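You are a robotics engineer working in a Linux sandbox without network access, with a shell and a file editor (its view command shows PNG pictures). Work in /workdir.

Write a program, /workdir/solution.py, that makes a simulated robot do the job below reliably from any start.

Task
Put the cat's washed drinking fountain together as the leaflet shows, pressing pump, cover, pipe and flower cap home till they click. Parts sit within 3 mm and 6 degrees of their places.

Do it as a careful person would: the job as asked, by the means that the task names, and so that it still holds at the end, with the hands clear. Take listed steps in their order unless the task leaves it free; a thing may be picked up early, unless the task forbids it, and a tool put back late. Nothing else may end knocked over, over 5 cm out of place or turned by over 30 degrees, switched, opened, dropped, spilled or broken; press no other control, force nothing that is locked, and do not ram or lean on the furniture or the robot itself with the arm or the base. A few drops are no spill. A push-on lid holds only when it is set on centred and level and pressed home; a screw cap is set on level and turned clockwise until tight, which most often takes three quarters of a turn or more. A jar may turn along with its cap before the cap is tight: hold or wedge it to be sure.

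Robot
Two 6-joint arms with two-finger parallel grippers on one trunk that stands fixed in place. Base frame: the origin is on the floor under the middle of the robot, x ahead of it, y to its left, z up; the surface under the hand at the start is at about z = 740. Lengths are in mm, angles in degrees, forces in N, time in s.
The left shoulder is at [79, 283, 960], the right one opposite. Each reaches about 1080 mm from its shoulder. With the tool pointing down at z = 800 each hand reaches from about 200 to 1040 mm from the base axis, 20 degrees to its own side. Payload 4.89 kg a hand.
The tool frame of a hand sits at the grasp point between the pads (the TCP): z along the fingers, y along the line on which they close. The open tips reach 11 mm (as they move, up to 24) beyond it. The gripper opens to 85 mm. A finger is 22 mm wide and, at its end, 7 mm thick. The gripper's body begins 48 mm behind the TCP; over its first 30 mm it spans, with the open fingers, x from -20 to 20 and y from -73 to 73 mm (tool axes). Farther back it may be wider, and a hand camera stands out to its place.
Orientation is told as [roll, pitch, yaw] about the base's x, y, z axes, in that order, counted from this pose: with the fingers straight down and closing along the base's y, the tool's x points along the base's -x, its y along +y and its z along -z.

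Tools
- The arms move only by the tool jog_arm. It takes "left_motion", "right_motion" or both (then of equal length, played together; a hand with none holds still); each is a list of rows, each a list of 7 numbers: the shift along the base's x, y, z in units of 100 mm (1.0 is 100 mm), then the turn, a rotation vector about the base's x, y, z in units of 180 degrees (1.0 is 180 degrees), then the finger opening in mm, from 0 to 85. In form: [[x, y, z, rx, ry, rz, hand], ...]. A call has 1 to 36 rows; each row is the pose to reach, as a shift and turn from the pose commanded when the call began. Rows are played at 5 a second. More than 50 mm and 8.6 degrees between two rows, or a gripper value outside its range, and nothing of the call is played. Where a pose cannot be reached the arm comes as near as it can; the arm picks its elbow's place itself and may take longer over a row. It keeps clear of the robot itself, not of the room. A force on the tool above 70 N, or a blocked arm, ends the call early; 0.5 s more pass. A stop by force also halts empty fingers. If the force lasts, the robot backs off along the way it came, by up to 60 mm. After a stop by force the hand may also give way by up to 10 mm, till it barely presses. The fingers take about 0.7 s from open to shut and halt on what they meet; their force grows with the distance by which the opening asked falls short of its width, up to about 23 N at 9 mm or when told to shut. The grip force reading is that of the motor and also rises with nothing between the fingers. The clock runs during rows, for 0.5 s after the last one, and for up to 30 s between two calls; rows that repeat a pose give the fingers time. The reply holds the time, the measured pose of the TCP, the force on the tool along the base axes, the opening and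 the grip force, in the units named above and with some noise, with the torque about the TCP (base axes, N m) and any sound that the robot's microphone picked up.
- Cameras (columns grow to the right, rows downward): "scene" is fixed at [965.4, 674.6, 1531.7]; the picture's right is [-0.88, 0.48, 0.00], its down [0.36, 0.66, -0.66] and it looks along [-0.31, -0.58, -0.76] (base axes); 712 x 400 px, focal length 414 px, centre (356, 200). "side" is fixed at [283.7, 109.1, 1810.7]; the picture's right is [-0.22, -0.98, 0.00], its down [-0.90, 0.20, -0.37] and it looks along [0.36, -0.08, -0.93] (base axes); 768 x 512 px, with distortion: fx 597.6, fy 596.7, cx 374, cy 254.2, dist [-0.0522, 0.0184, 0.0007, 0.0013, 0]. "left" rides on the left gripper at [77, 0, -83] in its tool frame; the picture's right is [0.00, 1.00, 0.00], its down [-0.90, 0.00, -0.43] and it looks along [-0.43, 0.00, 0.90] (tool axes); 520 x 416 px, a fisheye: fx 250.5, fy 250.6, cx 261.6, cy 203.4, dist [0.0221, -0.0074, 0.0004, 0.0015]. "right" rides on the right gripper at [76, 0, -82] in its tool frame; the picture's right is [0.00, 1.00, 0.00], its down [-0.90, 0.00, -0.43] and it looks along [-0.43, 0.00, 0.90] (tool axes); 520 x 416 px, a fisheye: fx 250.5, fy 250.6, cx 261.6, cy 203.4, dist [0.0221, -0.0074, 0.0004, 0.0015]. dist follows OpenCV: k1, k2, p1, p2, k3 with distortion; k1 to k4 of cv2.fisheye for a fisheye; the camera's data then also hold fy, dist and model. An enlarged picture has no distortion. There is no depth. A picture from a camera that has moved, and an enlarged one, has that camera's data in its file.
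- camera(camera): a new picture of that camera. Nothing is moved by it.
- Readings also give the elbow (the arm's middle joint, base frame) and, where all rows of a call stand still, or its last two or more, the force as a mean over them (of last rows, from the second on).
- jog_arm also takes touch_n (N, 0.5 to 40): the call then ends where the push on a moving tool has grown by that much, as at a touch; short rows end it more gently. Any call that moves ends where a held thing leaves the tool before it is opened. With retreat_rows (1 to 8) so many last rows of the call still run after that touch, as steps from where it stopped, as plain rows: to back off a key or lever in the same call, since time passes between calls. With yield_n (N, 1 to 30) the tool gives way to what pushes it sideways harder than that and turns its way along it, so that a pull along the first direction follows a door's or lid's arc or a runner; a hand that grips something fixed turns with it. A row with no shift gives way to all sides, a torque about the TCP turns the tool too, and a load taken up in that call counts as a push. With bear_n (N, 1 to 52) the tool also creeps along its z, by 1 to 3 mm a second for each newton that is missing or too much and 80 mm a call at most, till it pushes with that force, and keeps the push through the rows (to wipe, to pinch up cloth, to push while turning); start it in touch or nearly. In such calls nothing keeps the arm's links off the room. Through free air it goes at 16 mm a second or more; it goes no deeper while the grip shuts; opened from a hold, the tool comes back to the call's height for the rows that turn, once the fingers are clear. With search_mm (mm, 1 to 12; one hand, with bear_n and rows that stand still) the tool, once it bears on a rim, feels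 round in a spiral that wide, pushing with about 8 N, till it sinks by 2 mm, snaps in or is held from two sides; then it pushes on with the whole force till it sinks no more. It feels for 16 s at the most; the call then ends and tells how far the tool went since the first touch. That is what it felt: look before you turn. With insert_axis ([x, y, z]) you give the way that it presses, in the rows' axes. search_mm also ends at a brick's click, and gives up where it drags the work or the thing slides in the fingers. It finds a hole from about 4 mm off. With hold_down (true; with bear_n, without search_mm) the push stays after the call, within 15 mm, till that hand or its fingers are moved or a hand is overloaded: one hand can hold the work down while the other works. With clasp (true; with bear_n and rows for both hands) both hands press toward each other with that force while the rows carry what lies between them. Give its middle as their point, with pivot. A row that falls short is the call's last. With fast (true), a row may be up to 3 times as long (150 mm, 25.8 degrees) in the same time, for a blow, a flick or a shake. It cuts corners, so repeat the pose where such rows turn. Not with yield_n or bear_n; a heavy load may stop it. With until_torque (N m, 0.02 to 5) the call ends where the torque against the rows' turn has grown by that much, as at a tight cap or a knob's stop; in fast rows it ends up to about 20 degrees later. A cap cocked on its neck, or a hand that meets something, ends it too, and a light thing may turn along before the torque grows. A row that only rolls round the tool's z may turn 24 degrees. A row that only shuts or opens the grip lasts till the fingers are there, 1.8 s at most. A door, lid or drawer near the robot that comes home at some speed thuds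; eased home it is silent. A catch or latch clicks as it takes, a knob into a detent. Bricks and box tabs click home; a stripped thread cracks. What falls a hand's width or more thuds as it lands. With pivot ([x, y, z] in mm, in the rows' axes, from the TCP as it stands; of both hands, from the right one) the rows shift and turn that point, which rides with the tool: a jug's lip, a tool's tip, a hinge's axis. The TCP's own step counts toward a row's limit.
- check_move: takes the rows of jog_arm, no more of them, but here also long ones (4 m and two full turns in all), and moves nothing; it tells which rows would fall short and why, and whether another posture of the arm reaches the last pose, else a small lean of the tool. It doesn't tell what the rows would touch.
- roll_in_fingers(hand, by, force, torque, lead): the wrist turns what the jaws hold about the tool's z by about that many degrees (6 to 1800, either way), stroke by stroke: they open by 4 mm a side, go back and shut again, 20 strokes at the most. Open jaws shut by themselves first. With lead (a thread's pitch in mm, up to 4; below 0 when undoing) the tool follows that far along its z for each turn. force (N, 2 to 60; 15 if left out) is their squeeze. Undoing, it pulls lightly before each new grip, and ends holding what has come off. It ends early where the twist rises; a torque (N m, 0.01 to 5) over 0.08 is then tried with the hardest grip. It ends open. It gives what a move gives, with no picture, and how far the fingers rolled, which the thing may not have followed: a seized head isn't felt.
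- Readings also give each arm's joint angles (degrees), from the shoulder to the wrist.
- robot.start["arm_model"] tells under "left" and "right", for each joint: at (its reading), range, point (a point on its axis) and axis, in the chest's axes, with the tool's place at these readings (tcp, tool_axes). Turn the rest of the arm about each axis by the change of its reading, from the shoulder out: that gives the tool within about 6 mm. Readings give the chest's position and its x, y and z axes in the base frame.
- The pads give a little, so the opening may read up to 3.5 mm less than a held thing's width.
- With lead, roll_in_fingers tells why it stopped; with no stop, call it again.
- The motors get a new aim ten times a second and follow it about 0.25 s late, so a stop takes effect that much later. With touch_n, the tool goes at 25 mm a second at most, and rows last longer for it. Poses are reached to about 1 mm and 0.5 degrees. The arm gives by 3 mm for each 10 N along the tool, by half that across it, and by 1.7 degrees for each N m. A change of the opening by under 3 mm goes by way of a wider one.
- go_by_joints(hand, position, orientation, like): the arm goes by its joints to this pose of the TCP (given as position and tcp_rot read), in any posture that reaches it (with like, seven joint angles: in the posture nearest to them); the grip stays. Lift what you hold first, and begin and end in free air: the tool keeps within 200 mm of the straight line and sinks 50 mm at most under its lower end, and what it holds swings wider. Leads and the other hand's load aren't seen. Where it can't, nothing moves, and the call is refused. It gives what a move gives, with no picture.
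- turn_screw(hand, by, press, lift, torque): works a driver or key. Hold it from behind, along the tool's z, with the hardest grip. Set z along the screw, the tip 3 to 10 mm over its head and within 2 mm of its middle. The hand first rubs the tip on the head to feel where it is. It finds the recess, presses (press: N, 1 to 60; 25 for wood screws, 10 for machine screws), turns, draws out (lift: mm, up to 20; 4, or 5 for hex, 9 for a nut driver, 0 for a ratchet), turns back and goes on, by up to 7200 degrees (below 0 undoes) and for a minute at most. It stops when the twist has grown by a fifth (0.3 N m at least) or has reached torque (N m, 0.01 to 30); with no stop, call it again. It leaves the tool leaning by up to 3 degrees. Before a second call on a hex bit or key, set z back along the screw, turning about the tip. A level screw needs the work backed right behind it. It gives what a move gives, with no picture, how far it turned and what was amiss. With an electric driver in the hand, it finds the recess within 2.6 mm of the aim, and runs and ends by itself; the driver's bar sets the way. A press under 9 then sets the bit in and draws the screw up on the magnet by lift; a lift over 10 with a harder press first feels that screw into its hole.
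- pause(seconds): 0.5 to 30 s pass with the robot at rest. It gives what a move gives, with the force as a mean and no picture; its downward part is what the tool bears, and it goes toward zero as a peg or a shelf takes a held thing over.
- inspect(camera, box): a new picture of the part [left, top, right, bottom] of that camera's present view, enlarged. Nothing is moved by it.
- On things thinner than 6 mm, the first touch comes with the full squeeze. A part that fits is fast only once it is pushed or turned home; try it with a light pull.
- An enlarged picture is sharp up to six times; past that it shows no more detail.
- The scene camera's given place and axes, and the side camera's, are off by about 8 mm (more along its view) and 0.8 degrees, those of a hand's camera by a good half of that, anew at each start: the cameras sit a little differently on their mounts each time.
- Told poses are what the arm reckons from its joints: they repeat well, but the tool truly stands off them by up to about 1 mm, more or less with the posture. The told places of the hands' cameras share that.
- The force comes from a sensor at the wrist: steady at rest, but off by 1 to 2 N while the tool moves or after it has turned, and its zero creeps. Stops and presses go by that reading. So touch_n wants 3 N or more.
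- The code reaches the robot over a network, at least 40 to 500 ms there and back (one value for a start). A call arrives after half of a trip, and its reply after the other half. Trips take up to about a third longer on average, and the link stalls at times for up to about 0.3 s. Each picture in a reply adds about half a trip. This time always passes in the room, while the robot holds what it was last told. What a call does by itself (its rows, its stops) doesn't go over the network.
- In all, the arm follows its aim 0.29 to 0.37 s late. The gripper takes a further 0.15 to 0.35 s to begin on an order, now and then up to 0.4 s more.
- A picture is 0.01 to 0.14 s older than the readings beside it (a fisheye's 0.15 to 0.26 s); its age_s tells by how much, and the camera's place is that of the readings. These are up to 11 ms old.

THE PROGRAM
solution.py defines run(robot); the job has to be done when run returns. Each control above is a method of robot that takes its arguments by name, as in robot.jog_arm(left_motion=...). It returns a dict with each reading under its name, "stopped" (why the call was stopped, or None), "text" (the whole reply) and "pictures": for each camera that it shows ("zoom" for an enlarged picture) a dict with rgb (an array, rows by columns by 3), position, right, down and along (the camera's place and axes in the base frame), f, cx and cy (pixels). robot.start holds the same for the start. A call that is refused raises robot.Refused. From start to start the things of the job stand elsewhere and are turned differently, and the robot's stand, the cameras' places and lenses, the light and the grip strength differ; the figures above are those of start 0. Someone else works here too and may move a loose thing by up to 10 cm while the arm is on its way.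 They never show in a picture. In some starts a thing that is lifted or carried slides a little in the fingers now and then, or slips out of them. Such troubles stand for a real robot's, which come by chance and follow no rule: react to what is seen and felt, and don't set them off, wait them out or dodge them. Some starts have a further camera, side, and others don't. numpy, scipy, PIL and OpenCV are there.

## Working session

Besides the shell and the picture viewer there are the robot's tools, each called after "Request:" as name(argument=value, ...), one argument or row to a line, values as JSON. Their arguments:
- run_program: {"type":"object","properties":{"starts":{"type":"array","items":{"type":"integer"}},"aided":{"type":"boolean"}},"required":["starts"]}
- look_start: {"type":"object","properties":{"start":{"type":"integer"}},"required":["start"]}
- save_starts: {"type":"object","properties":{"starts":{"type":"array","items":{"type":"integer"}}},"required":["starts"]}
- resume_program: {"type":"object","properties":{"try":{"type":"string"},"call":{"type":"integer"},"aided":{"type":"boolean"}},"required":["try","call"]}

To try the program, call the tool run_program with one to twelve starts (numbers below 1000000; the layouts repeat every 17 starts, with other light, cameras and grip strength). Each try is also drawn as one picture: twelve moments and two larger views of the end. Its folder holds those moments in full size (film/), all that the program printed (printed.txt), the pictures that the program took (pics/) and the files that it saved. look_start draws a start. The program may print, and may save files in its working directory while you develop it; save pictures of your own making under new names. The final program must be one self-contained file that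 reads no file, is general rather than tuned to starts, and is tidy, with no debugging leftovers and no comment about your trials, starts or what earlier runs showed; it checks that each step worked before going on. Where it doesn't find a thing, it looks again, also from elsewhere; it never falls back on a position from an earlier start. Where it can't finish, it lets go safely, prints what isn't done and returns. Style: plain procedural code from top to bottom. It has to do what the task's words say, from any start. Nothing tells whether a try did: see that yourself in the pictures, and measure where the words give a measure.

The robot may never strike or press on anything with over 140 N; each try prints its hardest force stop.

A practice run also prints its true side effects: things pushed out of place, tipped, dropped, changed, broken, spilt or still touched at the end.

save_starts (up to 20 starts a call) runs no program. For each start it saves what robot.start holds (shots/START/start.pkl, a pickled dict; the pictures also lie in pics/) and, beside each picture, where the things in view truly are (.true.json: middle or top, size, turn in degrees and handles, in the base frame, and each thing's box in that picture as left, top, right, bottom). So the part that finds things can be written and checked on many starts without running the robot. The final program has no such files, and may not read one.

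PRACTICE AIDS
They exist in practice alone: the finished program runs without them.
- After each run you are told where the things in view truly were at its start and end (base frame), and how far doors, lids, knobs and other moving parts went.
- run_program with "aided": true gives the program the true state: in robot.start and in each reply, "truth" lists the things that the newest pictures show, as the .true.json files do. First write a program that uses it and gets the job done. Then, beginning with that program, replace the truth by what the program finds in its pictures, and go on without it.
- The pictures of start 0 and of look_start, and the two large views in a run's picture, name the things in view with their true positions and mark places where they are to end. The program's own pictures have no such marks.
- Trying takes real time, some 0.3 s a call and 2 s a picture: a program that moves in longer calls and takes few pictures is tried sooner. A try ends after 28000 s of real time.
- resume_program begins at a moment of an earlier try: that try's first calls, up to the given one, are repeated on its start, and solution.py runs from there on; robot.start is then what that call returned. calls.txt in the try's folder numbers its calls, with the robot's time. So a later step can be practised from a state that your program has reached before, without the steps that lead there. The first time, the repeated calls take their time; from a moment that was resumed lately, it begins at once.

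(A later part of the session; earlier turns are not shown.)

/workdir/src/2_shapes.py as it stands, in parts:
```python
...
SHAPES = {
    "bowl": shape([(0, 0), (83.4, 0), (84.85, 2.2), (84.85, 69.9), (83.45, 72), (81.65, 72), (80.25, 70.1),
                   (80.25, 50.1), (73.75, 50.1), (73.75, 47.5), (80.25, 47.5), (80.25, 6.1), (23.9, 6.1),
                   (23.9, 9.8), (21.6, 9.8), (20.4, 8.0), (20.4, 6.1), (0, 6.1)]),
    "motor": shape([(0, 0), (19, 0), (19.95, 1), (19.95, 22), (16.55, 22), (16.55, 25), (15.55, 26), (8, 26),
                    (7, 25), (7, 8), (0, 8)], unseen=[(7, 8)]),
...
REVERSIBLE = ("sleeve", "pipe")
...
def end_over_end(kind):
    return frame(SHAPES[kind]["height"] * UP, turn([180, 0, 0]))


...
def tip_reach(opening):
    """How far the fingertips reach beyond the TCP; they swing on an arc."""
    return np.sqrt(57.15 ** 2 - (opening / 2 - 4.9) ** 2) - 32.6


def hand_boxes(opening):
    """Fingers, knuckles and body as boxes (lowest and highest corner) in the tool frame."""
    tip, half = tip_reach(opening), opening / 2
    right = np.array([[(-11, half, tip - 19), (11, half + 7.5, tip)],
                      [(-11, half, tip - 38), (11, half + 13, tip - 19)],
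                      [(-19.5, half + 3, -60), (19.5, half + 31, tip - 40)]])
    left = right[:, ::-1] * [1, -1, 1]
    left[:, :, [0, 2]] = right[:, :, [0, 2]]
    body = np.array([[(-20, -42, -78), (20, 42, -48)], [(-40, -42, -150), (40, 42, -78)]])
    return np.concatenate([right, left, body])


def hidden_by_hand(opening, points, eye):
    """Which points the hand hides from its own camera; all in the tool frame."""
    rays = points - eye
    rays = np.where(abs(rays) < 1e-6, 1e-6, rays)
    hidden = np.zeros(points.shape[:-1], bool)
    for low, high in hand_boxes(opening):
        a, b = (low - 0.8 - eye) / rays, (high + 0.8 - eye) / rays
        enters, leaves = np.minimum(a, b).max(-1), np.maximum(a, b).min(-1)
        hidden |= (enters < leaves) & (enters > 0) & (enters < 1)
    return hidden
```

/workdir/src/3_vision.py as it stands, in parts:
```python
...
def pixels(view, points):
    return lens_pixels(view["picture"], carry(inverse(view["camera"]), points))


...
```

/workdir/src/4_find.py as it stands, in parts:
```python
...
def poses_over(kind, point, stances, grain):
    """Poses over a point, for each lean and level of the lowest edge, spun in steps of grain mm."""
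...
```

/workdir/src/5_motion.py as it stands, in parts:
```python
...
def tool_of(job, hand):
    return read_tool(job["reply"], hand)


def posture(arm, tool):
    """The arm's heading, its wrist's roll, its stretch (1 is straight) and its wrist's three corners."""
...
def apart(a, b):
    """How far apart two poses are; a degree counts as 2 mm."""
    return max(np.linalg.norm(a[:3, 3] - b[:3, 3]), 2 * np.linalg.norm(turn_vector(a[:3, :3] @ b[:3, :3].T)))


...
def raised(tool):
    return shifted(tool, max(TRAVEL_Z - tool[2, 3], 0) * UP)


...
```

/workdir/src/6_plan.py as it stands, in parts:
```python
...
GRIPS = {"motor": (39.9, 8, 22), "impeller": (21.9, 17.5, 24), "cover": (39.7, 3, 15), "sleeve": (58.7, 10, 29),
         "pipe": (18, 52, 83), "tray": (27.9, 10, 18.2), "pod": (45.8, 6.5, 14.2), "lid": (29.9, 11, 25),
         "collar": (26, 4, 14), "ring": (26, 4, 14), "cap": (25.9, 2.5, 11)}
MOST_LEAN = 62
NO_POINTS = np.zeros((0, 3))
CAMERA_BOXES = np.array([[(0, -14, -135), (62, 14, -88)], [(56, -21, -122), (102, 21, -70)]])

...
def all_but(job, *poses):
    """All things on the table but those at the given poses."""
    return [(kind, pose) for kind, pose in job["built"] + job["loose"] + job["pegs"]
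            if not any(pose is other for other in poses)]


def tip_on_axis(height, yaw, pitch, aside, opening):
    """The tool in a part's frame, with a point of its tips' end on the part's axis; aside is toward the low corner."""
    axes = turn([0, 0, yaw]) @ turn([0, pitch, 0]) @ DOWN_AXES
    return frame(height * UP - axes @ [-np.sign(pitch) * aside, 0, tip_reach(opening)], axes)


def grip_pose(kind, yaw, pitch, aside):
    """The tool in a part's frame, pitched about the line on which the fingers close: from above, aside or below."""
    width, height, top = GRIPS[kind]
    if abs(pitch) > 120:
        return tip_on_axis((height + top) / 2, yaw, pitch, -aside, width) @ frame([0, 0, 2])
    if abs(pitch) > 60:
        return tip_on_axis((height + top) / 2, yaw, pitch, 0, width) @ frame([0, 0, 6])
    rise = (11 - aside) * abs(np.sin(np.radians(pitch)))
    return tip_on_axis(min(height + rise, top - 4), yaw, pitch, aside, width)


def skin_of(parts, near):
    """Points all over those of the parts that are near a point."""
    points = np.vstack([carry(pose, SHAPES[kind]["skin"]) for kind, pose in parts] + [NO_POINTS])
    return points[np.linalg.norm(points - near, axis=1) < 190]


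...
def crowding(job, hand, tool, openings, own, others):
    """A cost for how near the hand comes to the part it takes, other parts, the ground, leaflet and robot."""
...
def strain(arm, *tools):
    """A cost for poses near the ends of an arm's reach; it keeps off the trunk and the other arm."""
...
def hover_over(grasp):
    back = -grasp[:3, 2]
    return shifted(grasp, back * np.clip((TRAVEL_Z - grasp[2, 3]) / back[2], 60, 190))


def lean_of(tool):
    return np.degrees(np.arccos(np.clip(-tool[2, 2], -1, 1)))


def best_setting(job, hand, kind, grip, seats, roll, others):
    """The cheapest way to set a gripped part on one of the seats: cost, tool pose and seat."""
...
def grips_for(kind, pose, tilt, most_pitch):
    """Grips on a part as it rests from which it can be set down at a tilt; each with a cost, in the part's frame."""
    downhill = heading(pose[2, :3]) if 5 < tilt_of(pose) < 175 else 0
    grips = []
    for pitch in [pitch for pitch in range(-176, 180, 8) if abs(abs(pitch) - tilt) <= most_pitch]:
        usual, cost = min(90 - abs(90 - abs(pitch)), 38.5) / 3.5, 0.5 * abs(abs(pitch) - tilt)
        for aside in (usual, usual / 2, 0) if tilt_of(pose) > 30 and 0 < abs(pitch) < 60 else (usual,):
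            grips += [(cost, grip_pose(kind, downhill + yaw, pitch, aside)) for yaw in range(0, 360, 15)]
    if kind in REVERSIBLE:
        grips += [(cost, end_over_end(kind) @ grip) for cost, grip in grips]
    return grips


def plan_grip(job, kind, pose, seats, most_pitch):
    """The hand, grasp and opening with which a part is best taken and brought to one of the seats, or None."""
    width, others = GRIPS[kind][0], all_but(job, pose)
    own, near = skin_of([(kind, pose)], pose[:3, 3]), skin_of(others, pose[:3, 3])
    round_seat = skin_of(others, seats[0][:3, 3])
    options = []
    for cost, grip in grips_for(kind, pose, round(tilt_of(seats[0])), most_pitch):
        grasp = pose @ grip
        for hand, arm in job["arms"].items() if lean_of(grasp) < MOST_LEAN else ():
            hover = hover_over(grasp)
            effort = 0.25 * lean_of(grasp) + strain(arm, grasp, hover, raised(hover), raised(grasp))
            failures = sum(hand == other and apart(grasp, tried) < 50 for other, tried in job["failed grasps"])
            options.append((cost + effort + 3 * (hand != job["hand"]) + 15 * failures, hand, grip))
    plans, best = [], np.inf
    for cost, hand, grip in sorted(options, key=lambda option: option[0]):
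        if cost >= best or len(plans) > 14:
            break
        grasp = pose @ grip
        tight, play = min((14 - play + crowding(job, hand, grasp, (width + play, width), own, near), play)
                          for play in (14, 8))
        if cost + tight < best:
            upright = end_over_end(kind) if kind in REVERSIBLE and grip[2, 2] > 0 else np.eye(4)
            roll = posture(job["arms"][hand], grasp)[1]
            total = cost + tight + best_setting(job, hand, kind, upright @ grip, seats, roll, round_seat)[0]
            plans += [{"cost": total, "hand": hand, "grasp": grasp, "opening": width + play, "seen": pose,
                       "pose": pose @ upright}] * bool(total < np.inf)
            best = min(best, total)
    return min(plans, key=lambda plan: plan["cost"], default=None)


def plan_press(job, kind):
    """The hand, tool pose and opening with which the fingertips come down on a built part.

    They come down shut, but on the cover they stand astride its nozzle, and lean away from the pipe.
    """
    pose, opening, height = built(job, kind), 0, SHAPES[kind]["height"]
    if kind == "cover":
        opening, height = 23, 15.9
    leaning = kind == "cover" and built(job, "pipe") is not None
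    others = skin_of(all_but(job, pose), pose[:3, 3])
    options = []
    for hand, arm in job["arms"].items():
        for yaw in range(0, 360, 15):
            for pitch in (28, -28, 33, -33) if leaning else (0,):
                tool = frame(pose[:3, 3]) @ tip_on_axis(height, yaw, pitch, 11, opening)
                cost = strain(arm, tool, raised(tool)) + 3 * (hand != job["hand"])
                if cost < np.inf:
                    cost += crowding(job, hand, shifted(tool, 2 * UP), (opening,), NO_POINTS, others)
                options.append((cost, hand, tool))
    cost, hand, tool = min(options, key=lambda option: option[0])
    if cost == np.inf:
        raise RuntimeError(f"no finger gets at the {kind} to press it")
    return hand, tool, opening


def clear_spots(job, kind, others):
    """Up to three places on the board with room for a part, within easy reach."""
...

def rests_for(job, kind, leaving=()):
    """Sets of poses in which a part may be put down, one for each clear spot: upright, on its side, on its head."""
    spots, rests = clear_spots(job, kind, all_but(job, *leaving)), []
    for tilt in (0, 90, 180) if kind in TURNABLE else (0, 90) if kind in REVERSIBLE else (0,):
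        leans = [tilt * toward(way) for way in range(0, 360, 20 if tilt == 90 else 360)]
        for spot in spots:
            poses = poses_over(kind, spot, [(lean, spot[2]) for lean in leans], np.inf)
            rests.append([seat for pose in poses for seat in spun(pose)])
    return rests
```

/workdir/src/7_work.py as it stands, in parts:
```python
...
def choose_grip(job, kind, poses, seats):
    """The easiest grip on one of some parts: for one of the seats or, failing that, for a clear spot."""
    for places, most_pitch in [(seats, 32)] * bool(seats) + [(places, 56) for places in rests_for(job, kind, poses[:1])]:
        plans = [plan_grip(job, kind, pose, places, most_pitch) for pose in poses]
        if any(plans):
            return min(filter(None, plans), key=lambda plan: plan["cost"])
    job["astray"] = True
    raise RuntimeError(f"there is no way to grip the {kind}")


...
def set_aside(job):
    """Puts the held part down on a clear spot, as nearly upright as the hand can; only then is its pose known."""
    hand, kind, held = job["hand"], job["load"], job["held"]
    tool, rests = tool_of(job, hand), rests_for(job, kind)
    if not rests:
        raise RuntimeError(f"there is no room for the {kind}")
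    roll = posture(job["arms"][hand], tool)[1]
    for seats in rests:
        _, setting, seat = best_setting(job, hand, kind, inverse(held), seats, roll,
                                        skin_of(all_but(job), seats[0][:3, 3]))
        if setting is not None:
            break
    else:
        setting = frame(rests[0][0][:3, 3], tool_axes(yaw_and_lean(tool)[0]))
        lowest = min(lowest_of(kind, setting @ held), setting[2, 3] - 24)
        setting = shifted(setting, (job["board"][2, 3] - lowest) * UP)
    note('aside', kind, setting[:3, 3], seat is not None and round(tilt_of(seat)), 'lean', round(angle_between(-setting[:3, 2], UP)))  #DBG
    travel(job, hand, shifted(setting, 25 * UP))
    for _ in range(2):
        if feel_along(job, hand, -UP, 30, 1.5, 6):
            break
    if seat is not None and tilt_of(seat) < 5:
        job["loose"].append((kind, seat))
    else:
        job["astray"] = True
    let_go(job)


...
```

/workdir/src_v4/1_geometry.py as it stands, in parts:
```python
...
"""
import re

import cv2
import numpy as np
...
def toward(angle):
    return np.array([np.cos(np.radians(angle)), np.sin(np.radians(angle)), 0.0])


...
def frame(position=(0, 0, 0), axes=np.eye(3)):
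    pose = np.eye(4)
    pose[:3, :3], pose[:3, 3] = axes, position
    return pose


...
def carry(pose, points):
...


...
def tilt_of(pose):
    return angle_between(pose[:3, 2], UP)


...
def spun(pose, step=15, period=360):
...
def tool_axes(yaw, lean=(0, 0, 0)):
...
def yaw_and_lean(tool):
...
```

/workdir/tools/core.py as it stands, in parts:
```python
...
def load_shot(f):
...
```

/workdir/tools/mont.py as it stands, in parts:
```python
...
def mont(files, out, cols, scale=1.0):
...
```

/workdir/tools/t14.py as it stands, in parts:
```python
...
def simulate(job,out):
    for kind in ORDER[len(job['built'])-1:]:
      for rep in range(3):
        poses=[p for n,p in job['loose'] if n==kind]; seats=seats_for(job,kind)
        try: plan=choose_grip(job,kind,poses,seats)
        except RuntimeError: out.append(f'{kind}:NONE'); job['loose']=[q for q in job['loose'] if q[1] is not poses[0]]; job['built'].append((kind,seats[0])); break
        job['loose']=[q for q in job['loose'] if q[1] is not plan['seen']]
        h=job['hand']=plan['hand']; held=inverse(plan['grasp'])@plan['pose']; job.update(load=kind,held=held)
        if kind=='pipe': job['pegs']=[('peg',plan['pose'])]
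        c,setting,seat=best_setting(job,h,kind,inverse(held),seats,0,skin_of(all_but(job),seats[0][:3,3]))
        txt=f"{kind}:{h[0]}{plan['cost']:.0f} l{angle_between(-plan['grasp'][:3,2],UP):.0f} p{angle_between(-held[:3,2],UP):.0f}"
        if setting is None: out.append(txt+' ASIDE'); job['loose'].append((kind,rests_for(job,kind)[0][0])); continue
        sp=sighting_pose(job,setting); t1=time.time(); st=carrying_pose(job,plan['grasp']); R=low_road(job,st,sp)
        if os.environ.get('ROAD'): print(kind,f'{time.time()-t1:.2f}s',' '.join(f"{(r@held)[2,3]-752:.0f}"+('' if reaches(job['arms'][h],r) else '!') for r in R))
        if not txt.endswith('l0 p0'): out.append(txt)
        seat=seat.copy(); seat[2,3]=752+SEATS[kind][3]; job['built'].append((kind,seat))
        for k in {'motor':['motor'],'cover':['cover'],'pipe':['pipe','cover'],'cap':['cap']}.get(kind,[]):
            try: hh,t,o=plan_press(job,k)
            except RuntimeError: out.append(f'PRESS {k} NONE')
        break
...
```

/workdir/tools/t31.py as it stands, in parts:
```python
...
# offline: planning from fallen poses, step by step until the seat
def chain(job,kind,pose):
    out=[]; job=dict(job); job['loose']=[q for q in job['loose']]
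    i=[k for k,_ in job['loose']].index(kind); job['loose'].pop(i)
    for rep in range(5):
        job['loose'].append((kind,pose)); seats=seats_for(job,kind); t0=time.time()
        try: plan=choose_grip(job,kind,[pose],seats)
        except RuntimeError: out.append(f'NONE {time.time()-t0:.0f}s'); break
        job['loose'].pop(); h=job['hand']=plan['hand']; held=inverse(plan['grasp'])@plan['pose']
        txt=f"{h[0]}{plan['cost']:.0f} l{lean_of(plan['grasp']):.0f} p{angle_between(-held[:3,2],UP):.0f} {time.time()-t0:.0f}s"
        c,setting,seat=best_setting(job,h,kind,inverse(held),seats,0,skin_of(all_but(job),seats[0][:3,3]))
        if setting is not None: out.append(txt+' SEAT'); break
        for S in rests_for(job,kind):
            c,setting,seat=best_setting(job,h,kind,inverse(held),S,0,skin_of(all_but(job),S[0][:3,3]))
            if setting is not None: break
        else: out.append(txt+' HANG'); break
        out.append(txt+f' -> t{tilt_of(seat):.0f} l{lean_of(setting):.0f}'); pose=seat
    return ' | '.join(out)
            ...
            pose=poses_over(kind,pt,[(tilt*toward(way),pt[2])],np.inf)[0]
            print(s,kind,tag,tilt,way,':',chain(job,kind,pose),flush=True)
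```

```bash
cd /workdir/tools; cat ../runs/043_start5/log.txt; cat > t32.py <<'EOF'
from core import *
ims=[]
for f in sorted(glob.glob('/workdir/runs/043_start5/s0*.pkl')):
    v,_,t=load_shot(f); T,w=v['aim']; im=cv2.resize((255*(v['picture']['rgb'][:,:,::-1]/255.)**0.55).astype(np.uint8),None,fx=1.3,fy=1.3)
    for (lo,hi),col in zip(hand_boxes(w),[(0,0,255),(0,255,0),(255,0,0),(0,255,255),(255,0,255)]*4):
        c=np.array([[x,y,z] for x in(lo[0],hi[0]) for y in(lo[1],hi[1]) for z in(lo[2],hi[2])]); uv=pixels(v,carry(T,c))*1.3
        for i in range(8):
            for b in(1,2,4):
                if not i&b: cv2.line(im,tuple(uv[i].astype(int).tolist()),tuple(uv[i|b].astype(int).tolist()),col,1)
    ims.append(im)
mont(ims,'/workdir/v/a.png',3,1)
EOF
python t32.py
```

```text
[0 0s] True [[   1.     -0.      0.    560.6 ]
 [  -0.     -0.41   -0.91  312.95]
 [   0.      0.91   -0.41 1074.27]]
```

View /workdir/v/a.png

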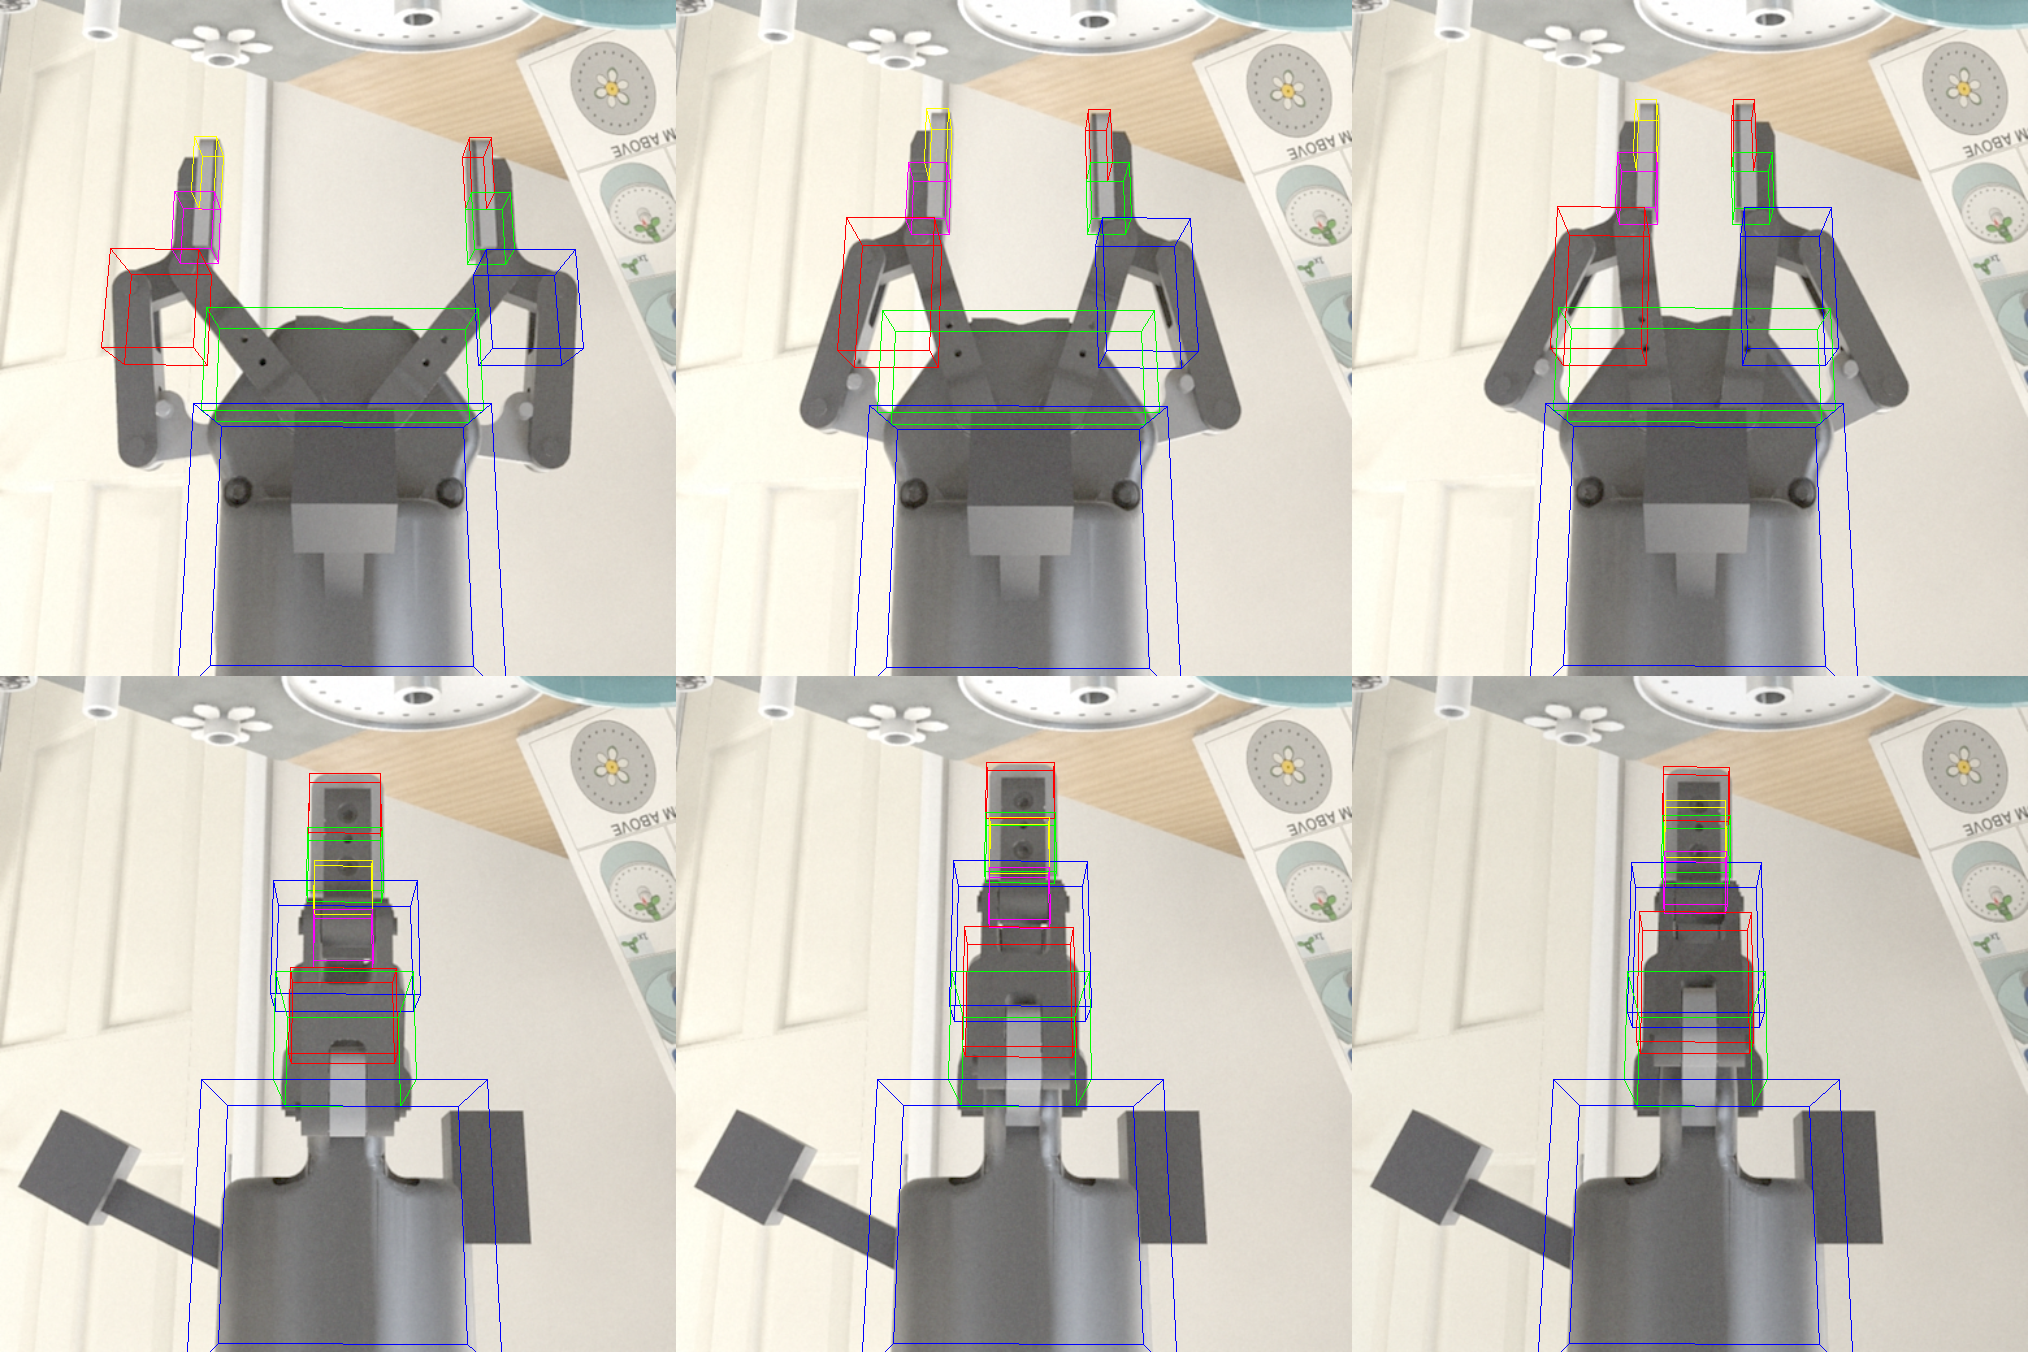

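```bash
cd /workdir; python - <<'EOF'
p='/workdir/src/2_shapes.py'; s=open(p).read()
old=s[s.index('def hand_boxes('):s.index('def hidden_by_hand(')]
new='''def hand_boxes(opening):
    """Pads, fingers, links and body as boxes (lowest and highest corner) in the tool frame."""
    tip, half = tip_reach(opening), opening / 2
    y, z = np.linspace((half + 31, tip - 45), (73, tip - 108), 4).T
    right = np.array([[(-11, half, tip - 38), (11, half + 7.5, tip)],
                      [(-7, half, tip - 42), (7, half + 13.5, tip - 6.5)],
                      [(-15, half + 2, tip - 56), (15, half + 22, tip - 39)]]
                     + [[(-15, half + 2, z[i + 1]), (15, y[i + 1], z[i])] for i in range(3)])
    left = right[:, ::-1] * [1, -1, 1]
    left[:, :, [0, 2]] = right[:, :, [0, 2]]
    body = np.array([[(-20, -42, -100), (20, 42, -48)], [(-39, -42, -150), (39, 42, -100)],
                     [(-58, -16, -120), (-31, 16, -76)]])
    return np.concatenate([right, left, body])


'''
s=s.replace(old,new)
open(p,'w').write(s)
p='/workdir/src/6_plan.py'; s=open(p).read()
s=s.replace("CAMERA_BOXES = np.array([[(0, -14, -135), (62, 14, -88)], [(56, -21, -122), (102, 21, -70)]])","CAMERA_BOXES = np.array([[(0, -10, -135), (70, 10, -100)], [(62, -20, -118), (106, 20, -73)]])")
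open(p,'w').write(s)
EOF
cd tools; sed -i 's/zip(hand_boxes(w),\(.*\)\*4)/zip(np.concatenate([hand_boxes(w),CAMERA_BOXES]),\1*5)/' t32.py; python t32.py
```

```text
(no output)
```

View /workdir/v/a.png

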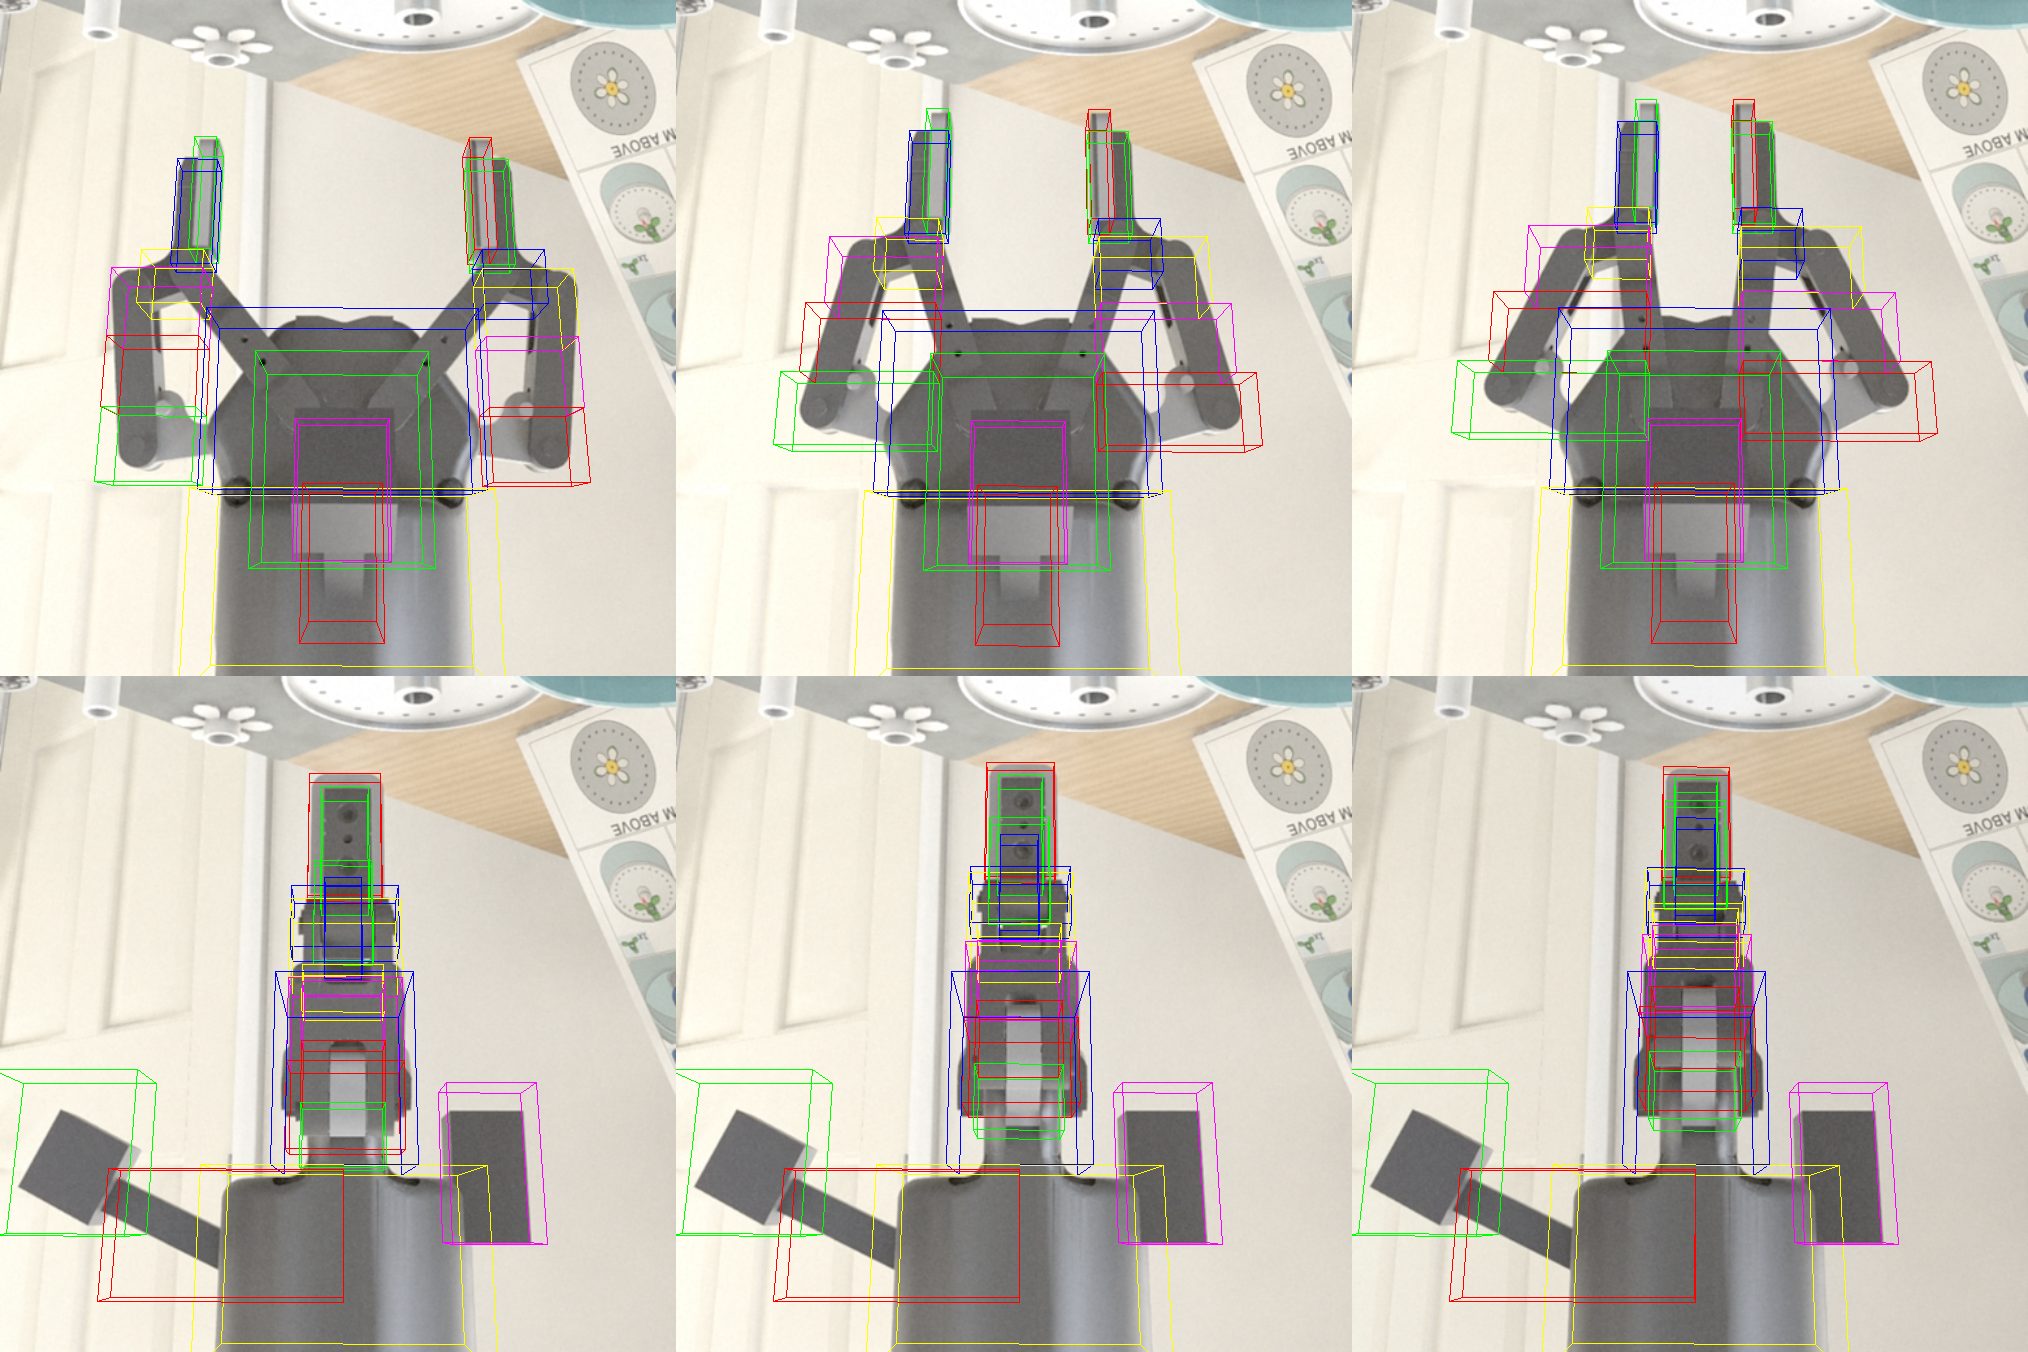

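```bash
cd /workdir; python - <<'EOF'
p='/workdir/src/2_shapes.py'; s=open(p).read()
s=s.replace("np.linspace((half + 31, tip - 45), (73, tip - 108), 4).T","np.linspace((half + 30, tip - 45), (70, tip - 106), 4).T")
s=s.replace("[[(-15, half + 2, z[i + 1]), (15, y[i + 1], z[i])] for i in range(3)]","[[(-14, half + 2, z[i + 1]), (14, y[i + 1], z[i])] for i in range(3)]")
s=s.replace("[(-58, -16, -120), (-31, 16, -76)]","[(-57, -16, -120), (-31, 16, -79)]")
open(p,'w').write(s)
p='/workdir/src/6_plan.py'; s=open(p).read()
s=s.replace("[(62, -20, -118), (106, 20, -73)]","[(62, -19, -116), (102, 19, -76)]")
old=s[s.index('def grip_pose('):s.index('def skin_of(')]
new='''def grip_pose(kind, yaw, pitch, aside):
    """The tool in a part's frame, pitched about the line on which the fingers close: from above, aside or below."""
    width, height, top = GRIPS[kind]
    if 60 < abs(pitch) < 120:
        return tip_on_axis((height + top) / 2, yaw, pitch, 0, width) @ frame([0, 0, 6])
    rise = (11 - aside) * abs(np.sin(np.radians(pitch)))
    if abs(pitch) >= 120:
        return tip_on_axis(max(min(top, SHAPES[kind]["height"] - 2.5) - rise, height + 1), yaw, pitch, -aside, width)
    return tip_on_axis(min(height + rise, top - 4), yaw, pitch, aside, width)


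'''
s=s.replace(old,new)
s=s.replace("if tilt_of(pose) > 30 and 0 < abs(pitch) < 60 else (usual,):","if tilt_of(pose) > 30 and 0 < abs(pitch) and abs(abs(pitch) - 90) >= 30 else (usual,):")
old=s[s.index('def plan_grip('):s.index('def plan_press(')]
new='''def grasps_on(job, kind, pose, grips, others):
    """Goes through grips on a part, the easiest first: their cost, that of their crowding, hand, grip and opening."""
    width, options = GRIPS[kind][0], []
    own, near = skin_of([(kind, pose)], pose[:3, 3]), skin_of(others, pose[:3, 3])
    for cost, grip in grips:
        grasp = pose @ grip
        for hand, arm in job["arms"].items() if lean_of(grasp) < MOST_LEAN else ():
            hover = hover_over(grasp)
            effort = 0.25 * lean_of(grasp) + strain(arm, grasp, hover, raised(hover), raised(grasp))
            failures = sum(hand == other and apart(grasp, tried) < 50 for other, tried in job["failed grasps"])
            options += [(cost + effort + 3 * (hand != job["hand"]) + 15 * failures, hand, grip)] * bool(effort < np.inf)
    for cost, hand, grip in sorted(options, key=lambda option: option[0]):
        tight, play = min((14 - play + crowding(job, hand, pose @ grip, (width + play, width), own, near), play)
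                          for play in (14, 8))
        yield cost, tight, hand, grip, width + play


def plan_grip(job, kind, pose, seats, most_pitch):
    """The hand, grasp and opening with which a part is best taken and brought to one of the seats, or None."""
    others, plans, best = all_but(job, pose), [], np.inf
    round_seat = skin_of(others, seats[0][:3, 3])
    grips = grips_for(kind, pose, round(tilt_of(seats[0])), most_pitch)
    for cost, tight, hand, grip, opening in grasps_on(job, kind, pose, grips, others):
        if cost >= best or len(plans) > 14:
            break
        if cost + tight < best:
            upright = end_over_end(kind) if kind in REVERSIBLE and grip[2, 2] > 0 else np.eye(4)
            roll = posture(job["arms"][hand], pose @ grip)[1]
            total = cost + tight + best_setting(job, hand, kind, upright @ grip, seats, roll, round_seat)[0]
            plans += [{"cost": total, "hand": hand, "grasp": pose @ grip, "opening": opening, "seen": pose,
                       "pose": pose @ upright}] * bool(total < np.inf)
            best = min(best, total)
    return min(plans, key=lambda plan: plan["cost"], default=None)


'''
s=s.replace(old,new)
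old=s[s.index('def rests_for('):]
new='''def rests_for(job, kind, leaving=()):
    """Sets of poses in which a part may be put down on a clear spot, with the most pitch for a grip on it.

    Upright comes first, then on its side with room for the hand that is to stand it up, then on its head.
    """
    def can_be_stood_up(pose):
        grips = [(cost, grip) for cost, grip in grips_for(kind, pose, 0, 48) if lean_of(pose @ grip) < 48]
        return any(tight < 12 for _, tight, *_ in grasps_on(job, kind, pose, grips, others))

    others = all_but(job, *leaving)
    for tilt in (0, 90, 180) if kind in TURNABLE else (0, 90) if kind in REVERSIBLE else (0,):
        for spot in clear_spots(job, kind, others):
            stances = [(tilt * toward(way), spot[2]) for way in range(0, 360, 24 if tilt == 90 else 360)]
            poses = [pose for pose in poses_over(kind, spot, stances, np.inf) if tilt != 90 or can_be_stood_up(pose)]
            if poses:
                yield [seat for pose in poses for seat in spun(pose)], 56
'''
s=s.replace(old,new)
open(p,'w').write(s)
p='/workdir/src/7_work.py'; s=open(p).read()
s=s.replace('''    for places, most_pitch in [(seats, 32)] * bool(seats) + [(places, 56) for places in rests_for(job, kind, poses[:1])]:''','''    for places, most_pitch in chain([(seats, 32)] * bool(seats), rests_for(job, kind, poses[:1])):''')
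s=s.replace('''    tool, rests = tool_of(job, hand), rests_for(job, kind)
    if not rests:
        raise RuntimeError(f"there is no room for the {kind}")
    roll = posture(job["arms"][hand], tool)[1]
    for seats in rests:''','''    tool, spots, seat = tool_of(job, hand), clear_spots(job, kind, all_but(job)), None
    if not spots:
        raise RuntimeError(f"there is no room for the {kind}")
    roll = posture(job["arms"][hand], tool)[1]
    for seats, _ in rests_for(job, kind):''')
s=s.replace("setting = frame(rests[0][0][:3, 3], tool_axes(yaw_and_lean(tool)[0]))","setting = frame(spots[0], tool_axes(yaw_and_lean(tool)[0]))")
open(p,'w').write(s)
p='/workdir/src/1_geometry.py'; s=open(p).read()
s=s.replace("import re\n","import re\nfrom itertools import chain\n")
open(p,'w').write(s)
EOF
cd tools; sed -i 's/for S in rests_for(job,kind):/for S,_ in rests_for(job,kind):/; s/^def chain(/def chain_(/; s/,chain(job,kind,pose)/,chain_(job,kind,pose)/; s/for rep in range(5)/for rep in range(4)/' t31.py; sed -i 's/rests_for(job,kind)\[0\]\[0\]/next(rests_for(job,kind))[0][0]/' t14.py
(OMP_NUM_THREADS=1 timeout 570 python t31.py 0 motor,impeller,cover > /tmp/a.txt 2>&1 &); OMP_NUM_THREADS=1 timeout 560 python t31.py 5 pod,cap,sleeve; sleep 15; cat /tmp/a.txt
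```

```text
5 pod board 180 0 : NONE 11s
5 pod board 90 40 : l11 l6 p96 2s -> t90 l7 | r48 l58 p32 1s SEAT
5 pod bowl 180 0 : r41 l52 p128 5s -> t90 l39 | r45 l58 p32 1s SEAT
5 pod bowl 90 0 : r71 l58 p32 1s SEAT
5 pod bowl 90 0 : r55 l37 p56 1s SEAT
5 pod bowl 0 0 : r16 l0 p0 1s SEAT
5 pod wall 0 0 : r26 l0 p0 2s SEAT
5 pod wall 90 0 : r69 l58 p32 1s SEAT
5 pod wall 90 90 : r4 l2 p88 2s -> t90 l4 | l47 l58 p32 1s SEAT
5 cap board 180 0 : r52 l60 p120 16s -> t90 l32 | r37 l58 p32 0s SEAT
5 cap board 90 40 : r37 l42 p48 0s SEAT
5 cap bowl 180 0 : r63 l60 p120 6s -> t90 l31 | r39 l58 p32 0s SEAT
5 cap bowl 90 0 : NONE 18s
5 cap bowl 90 0 : r18 l2 p88 5s -> t90 l4 | r38 l34 p56 0s SEAT
5 cap bowl 0 0 : r25 l0 p0 1s SEAT
5 cap wall 0 0 : r29 l8 p8 1s SEAT
5 cap wall 90 0 : r44 l34 p56 7s SEAT
5 cap wall 90 90 : r15 l2 p88 2s -> t90 l2 | r40 l42 p48 1s SEAT
5 sleeve board 90 40 : r38 l58 p32 0s SEAT
5 sleeve bowl 90 0 : NONE 26s
5 sleeve bowl 90 0 : r40 l42 p48 1s -> t0 l48 | r0 l0 p0 0s SEAT
5 sleeve bowl 0 0 : r55 l32 p32 2s SEAT
5 sleeve wall 0 0 : r54 l32 p32 2s SEAT
5 sleeve wall 90 0 : NONE 25s
5 sleeve wall 90 90 : r16 l10 p80 5s -> t90 l10 | r37 l34 p56 1s -> t0 l56 | r0 l0 p0 0s SEAT
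0 motor board 180 0 : r34 l52 p128 3s -> t90 l39 | r71 l58 p32 0s SEAT
0 motor board 90 40 : r42 l37 p56 0s -> t0 l56 | r9 l0 p0 1s SEAT
0 motor bowl 180 0 : r27 l20 p160 20s -> t180 l20 | r36 l44 p136 3s -> t90 l46 | l35 l59 p32 0s -> t0 l32 | l9 l0 p0 0s SEAT
0 motor bowl 90 0 : NONE 14s
0 motor bowl 90 0 : r28 l26 p64 4s -> t90 l27 | l35 l59 p32 0s -> t0 l32 | l9 l0 p0 1s SEAT
0 motor bowl 0 0 : r46 l24 p24 2s SEAT
0 motor wall 0 0 : NONE 16s
0 motor wall 90 0 : NONE 13s
0 motor wall 90 90 : r38 l26 p64 3s -> t90 l27 | l35 l59 p32 0s -> t0 l32 | l9 l0 p0 1s SEAT
0 impeller board 180 0 : l39 l60 p120 5s -> t90 l30 | l36 l50 p40 0s -> t0 l40 | l15 l0 p0 0s SEAT
0 impeller board 90 40 : r42 l34 p56 0s -> t0 l56 | r15 l0 p0 0s SEAT
0 impeller bowl 180 0 : r23 l12 p168 19s -> t180 l12 | r55 l60 p120 6s -> t90 l30 | l39 l50 p40 0s -> t0 l40 | l15 l0 p0 0s SEAT
0 impeller bowl 90 0 : NONE 11s
0 impeller bowl 90 0 : r19 l2 p88 3s -> t90 l2 | r40 l34 p56 1s -> t0 l56 | r15 l0 p0 0s SEAT
0 impeller bowl 0 0 : r37 l16 p16 2s SEAT
0 impeller wall 0 0 : NONE 16s
0 impeller wall 90 0 : NONE 10s
```

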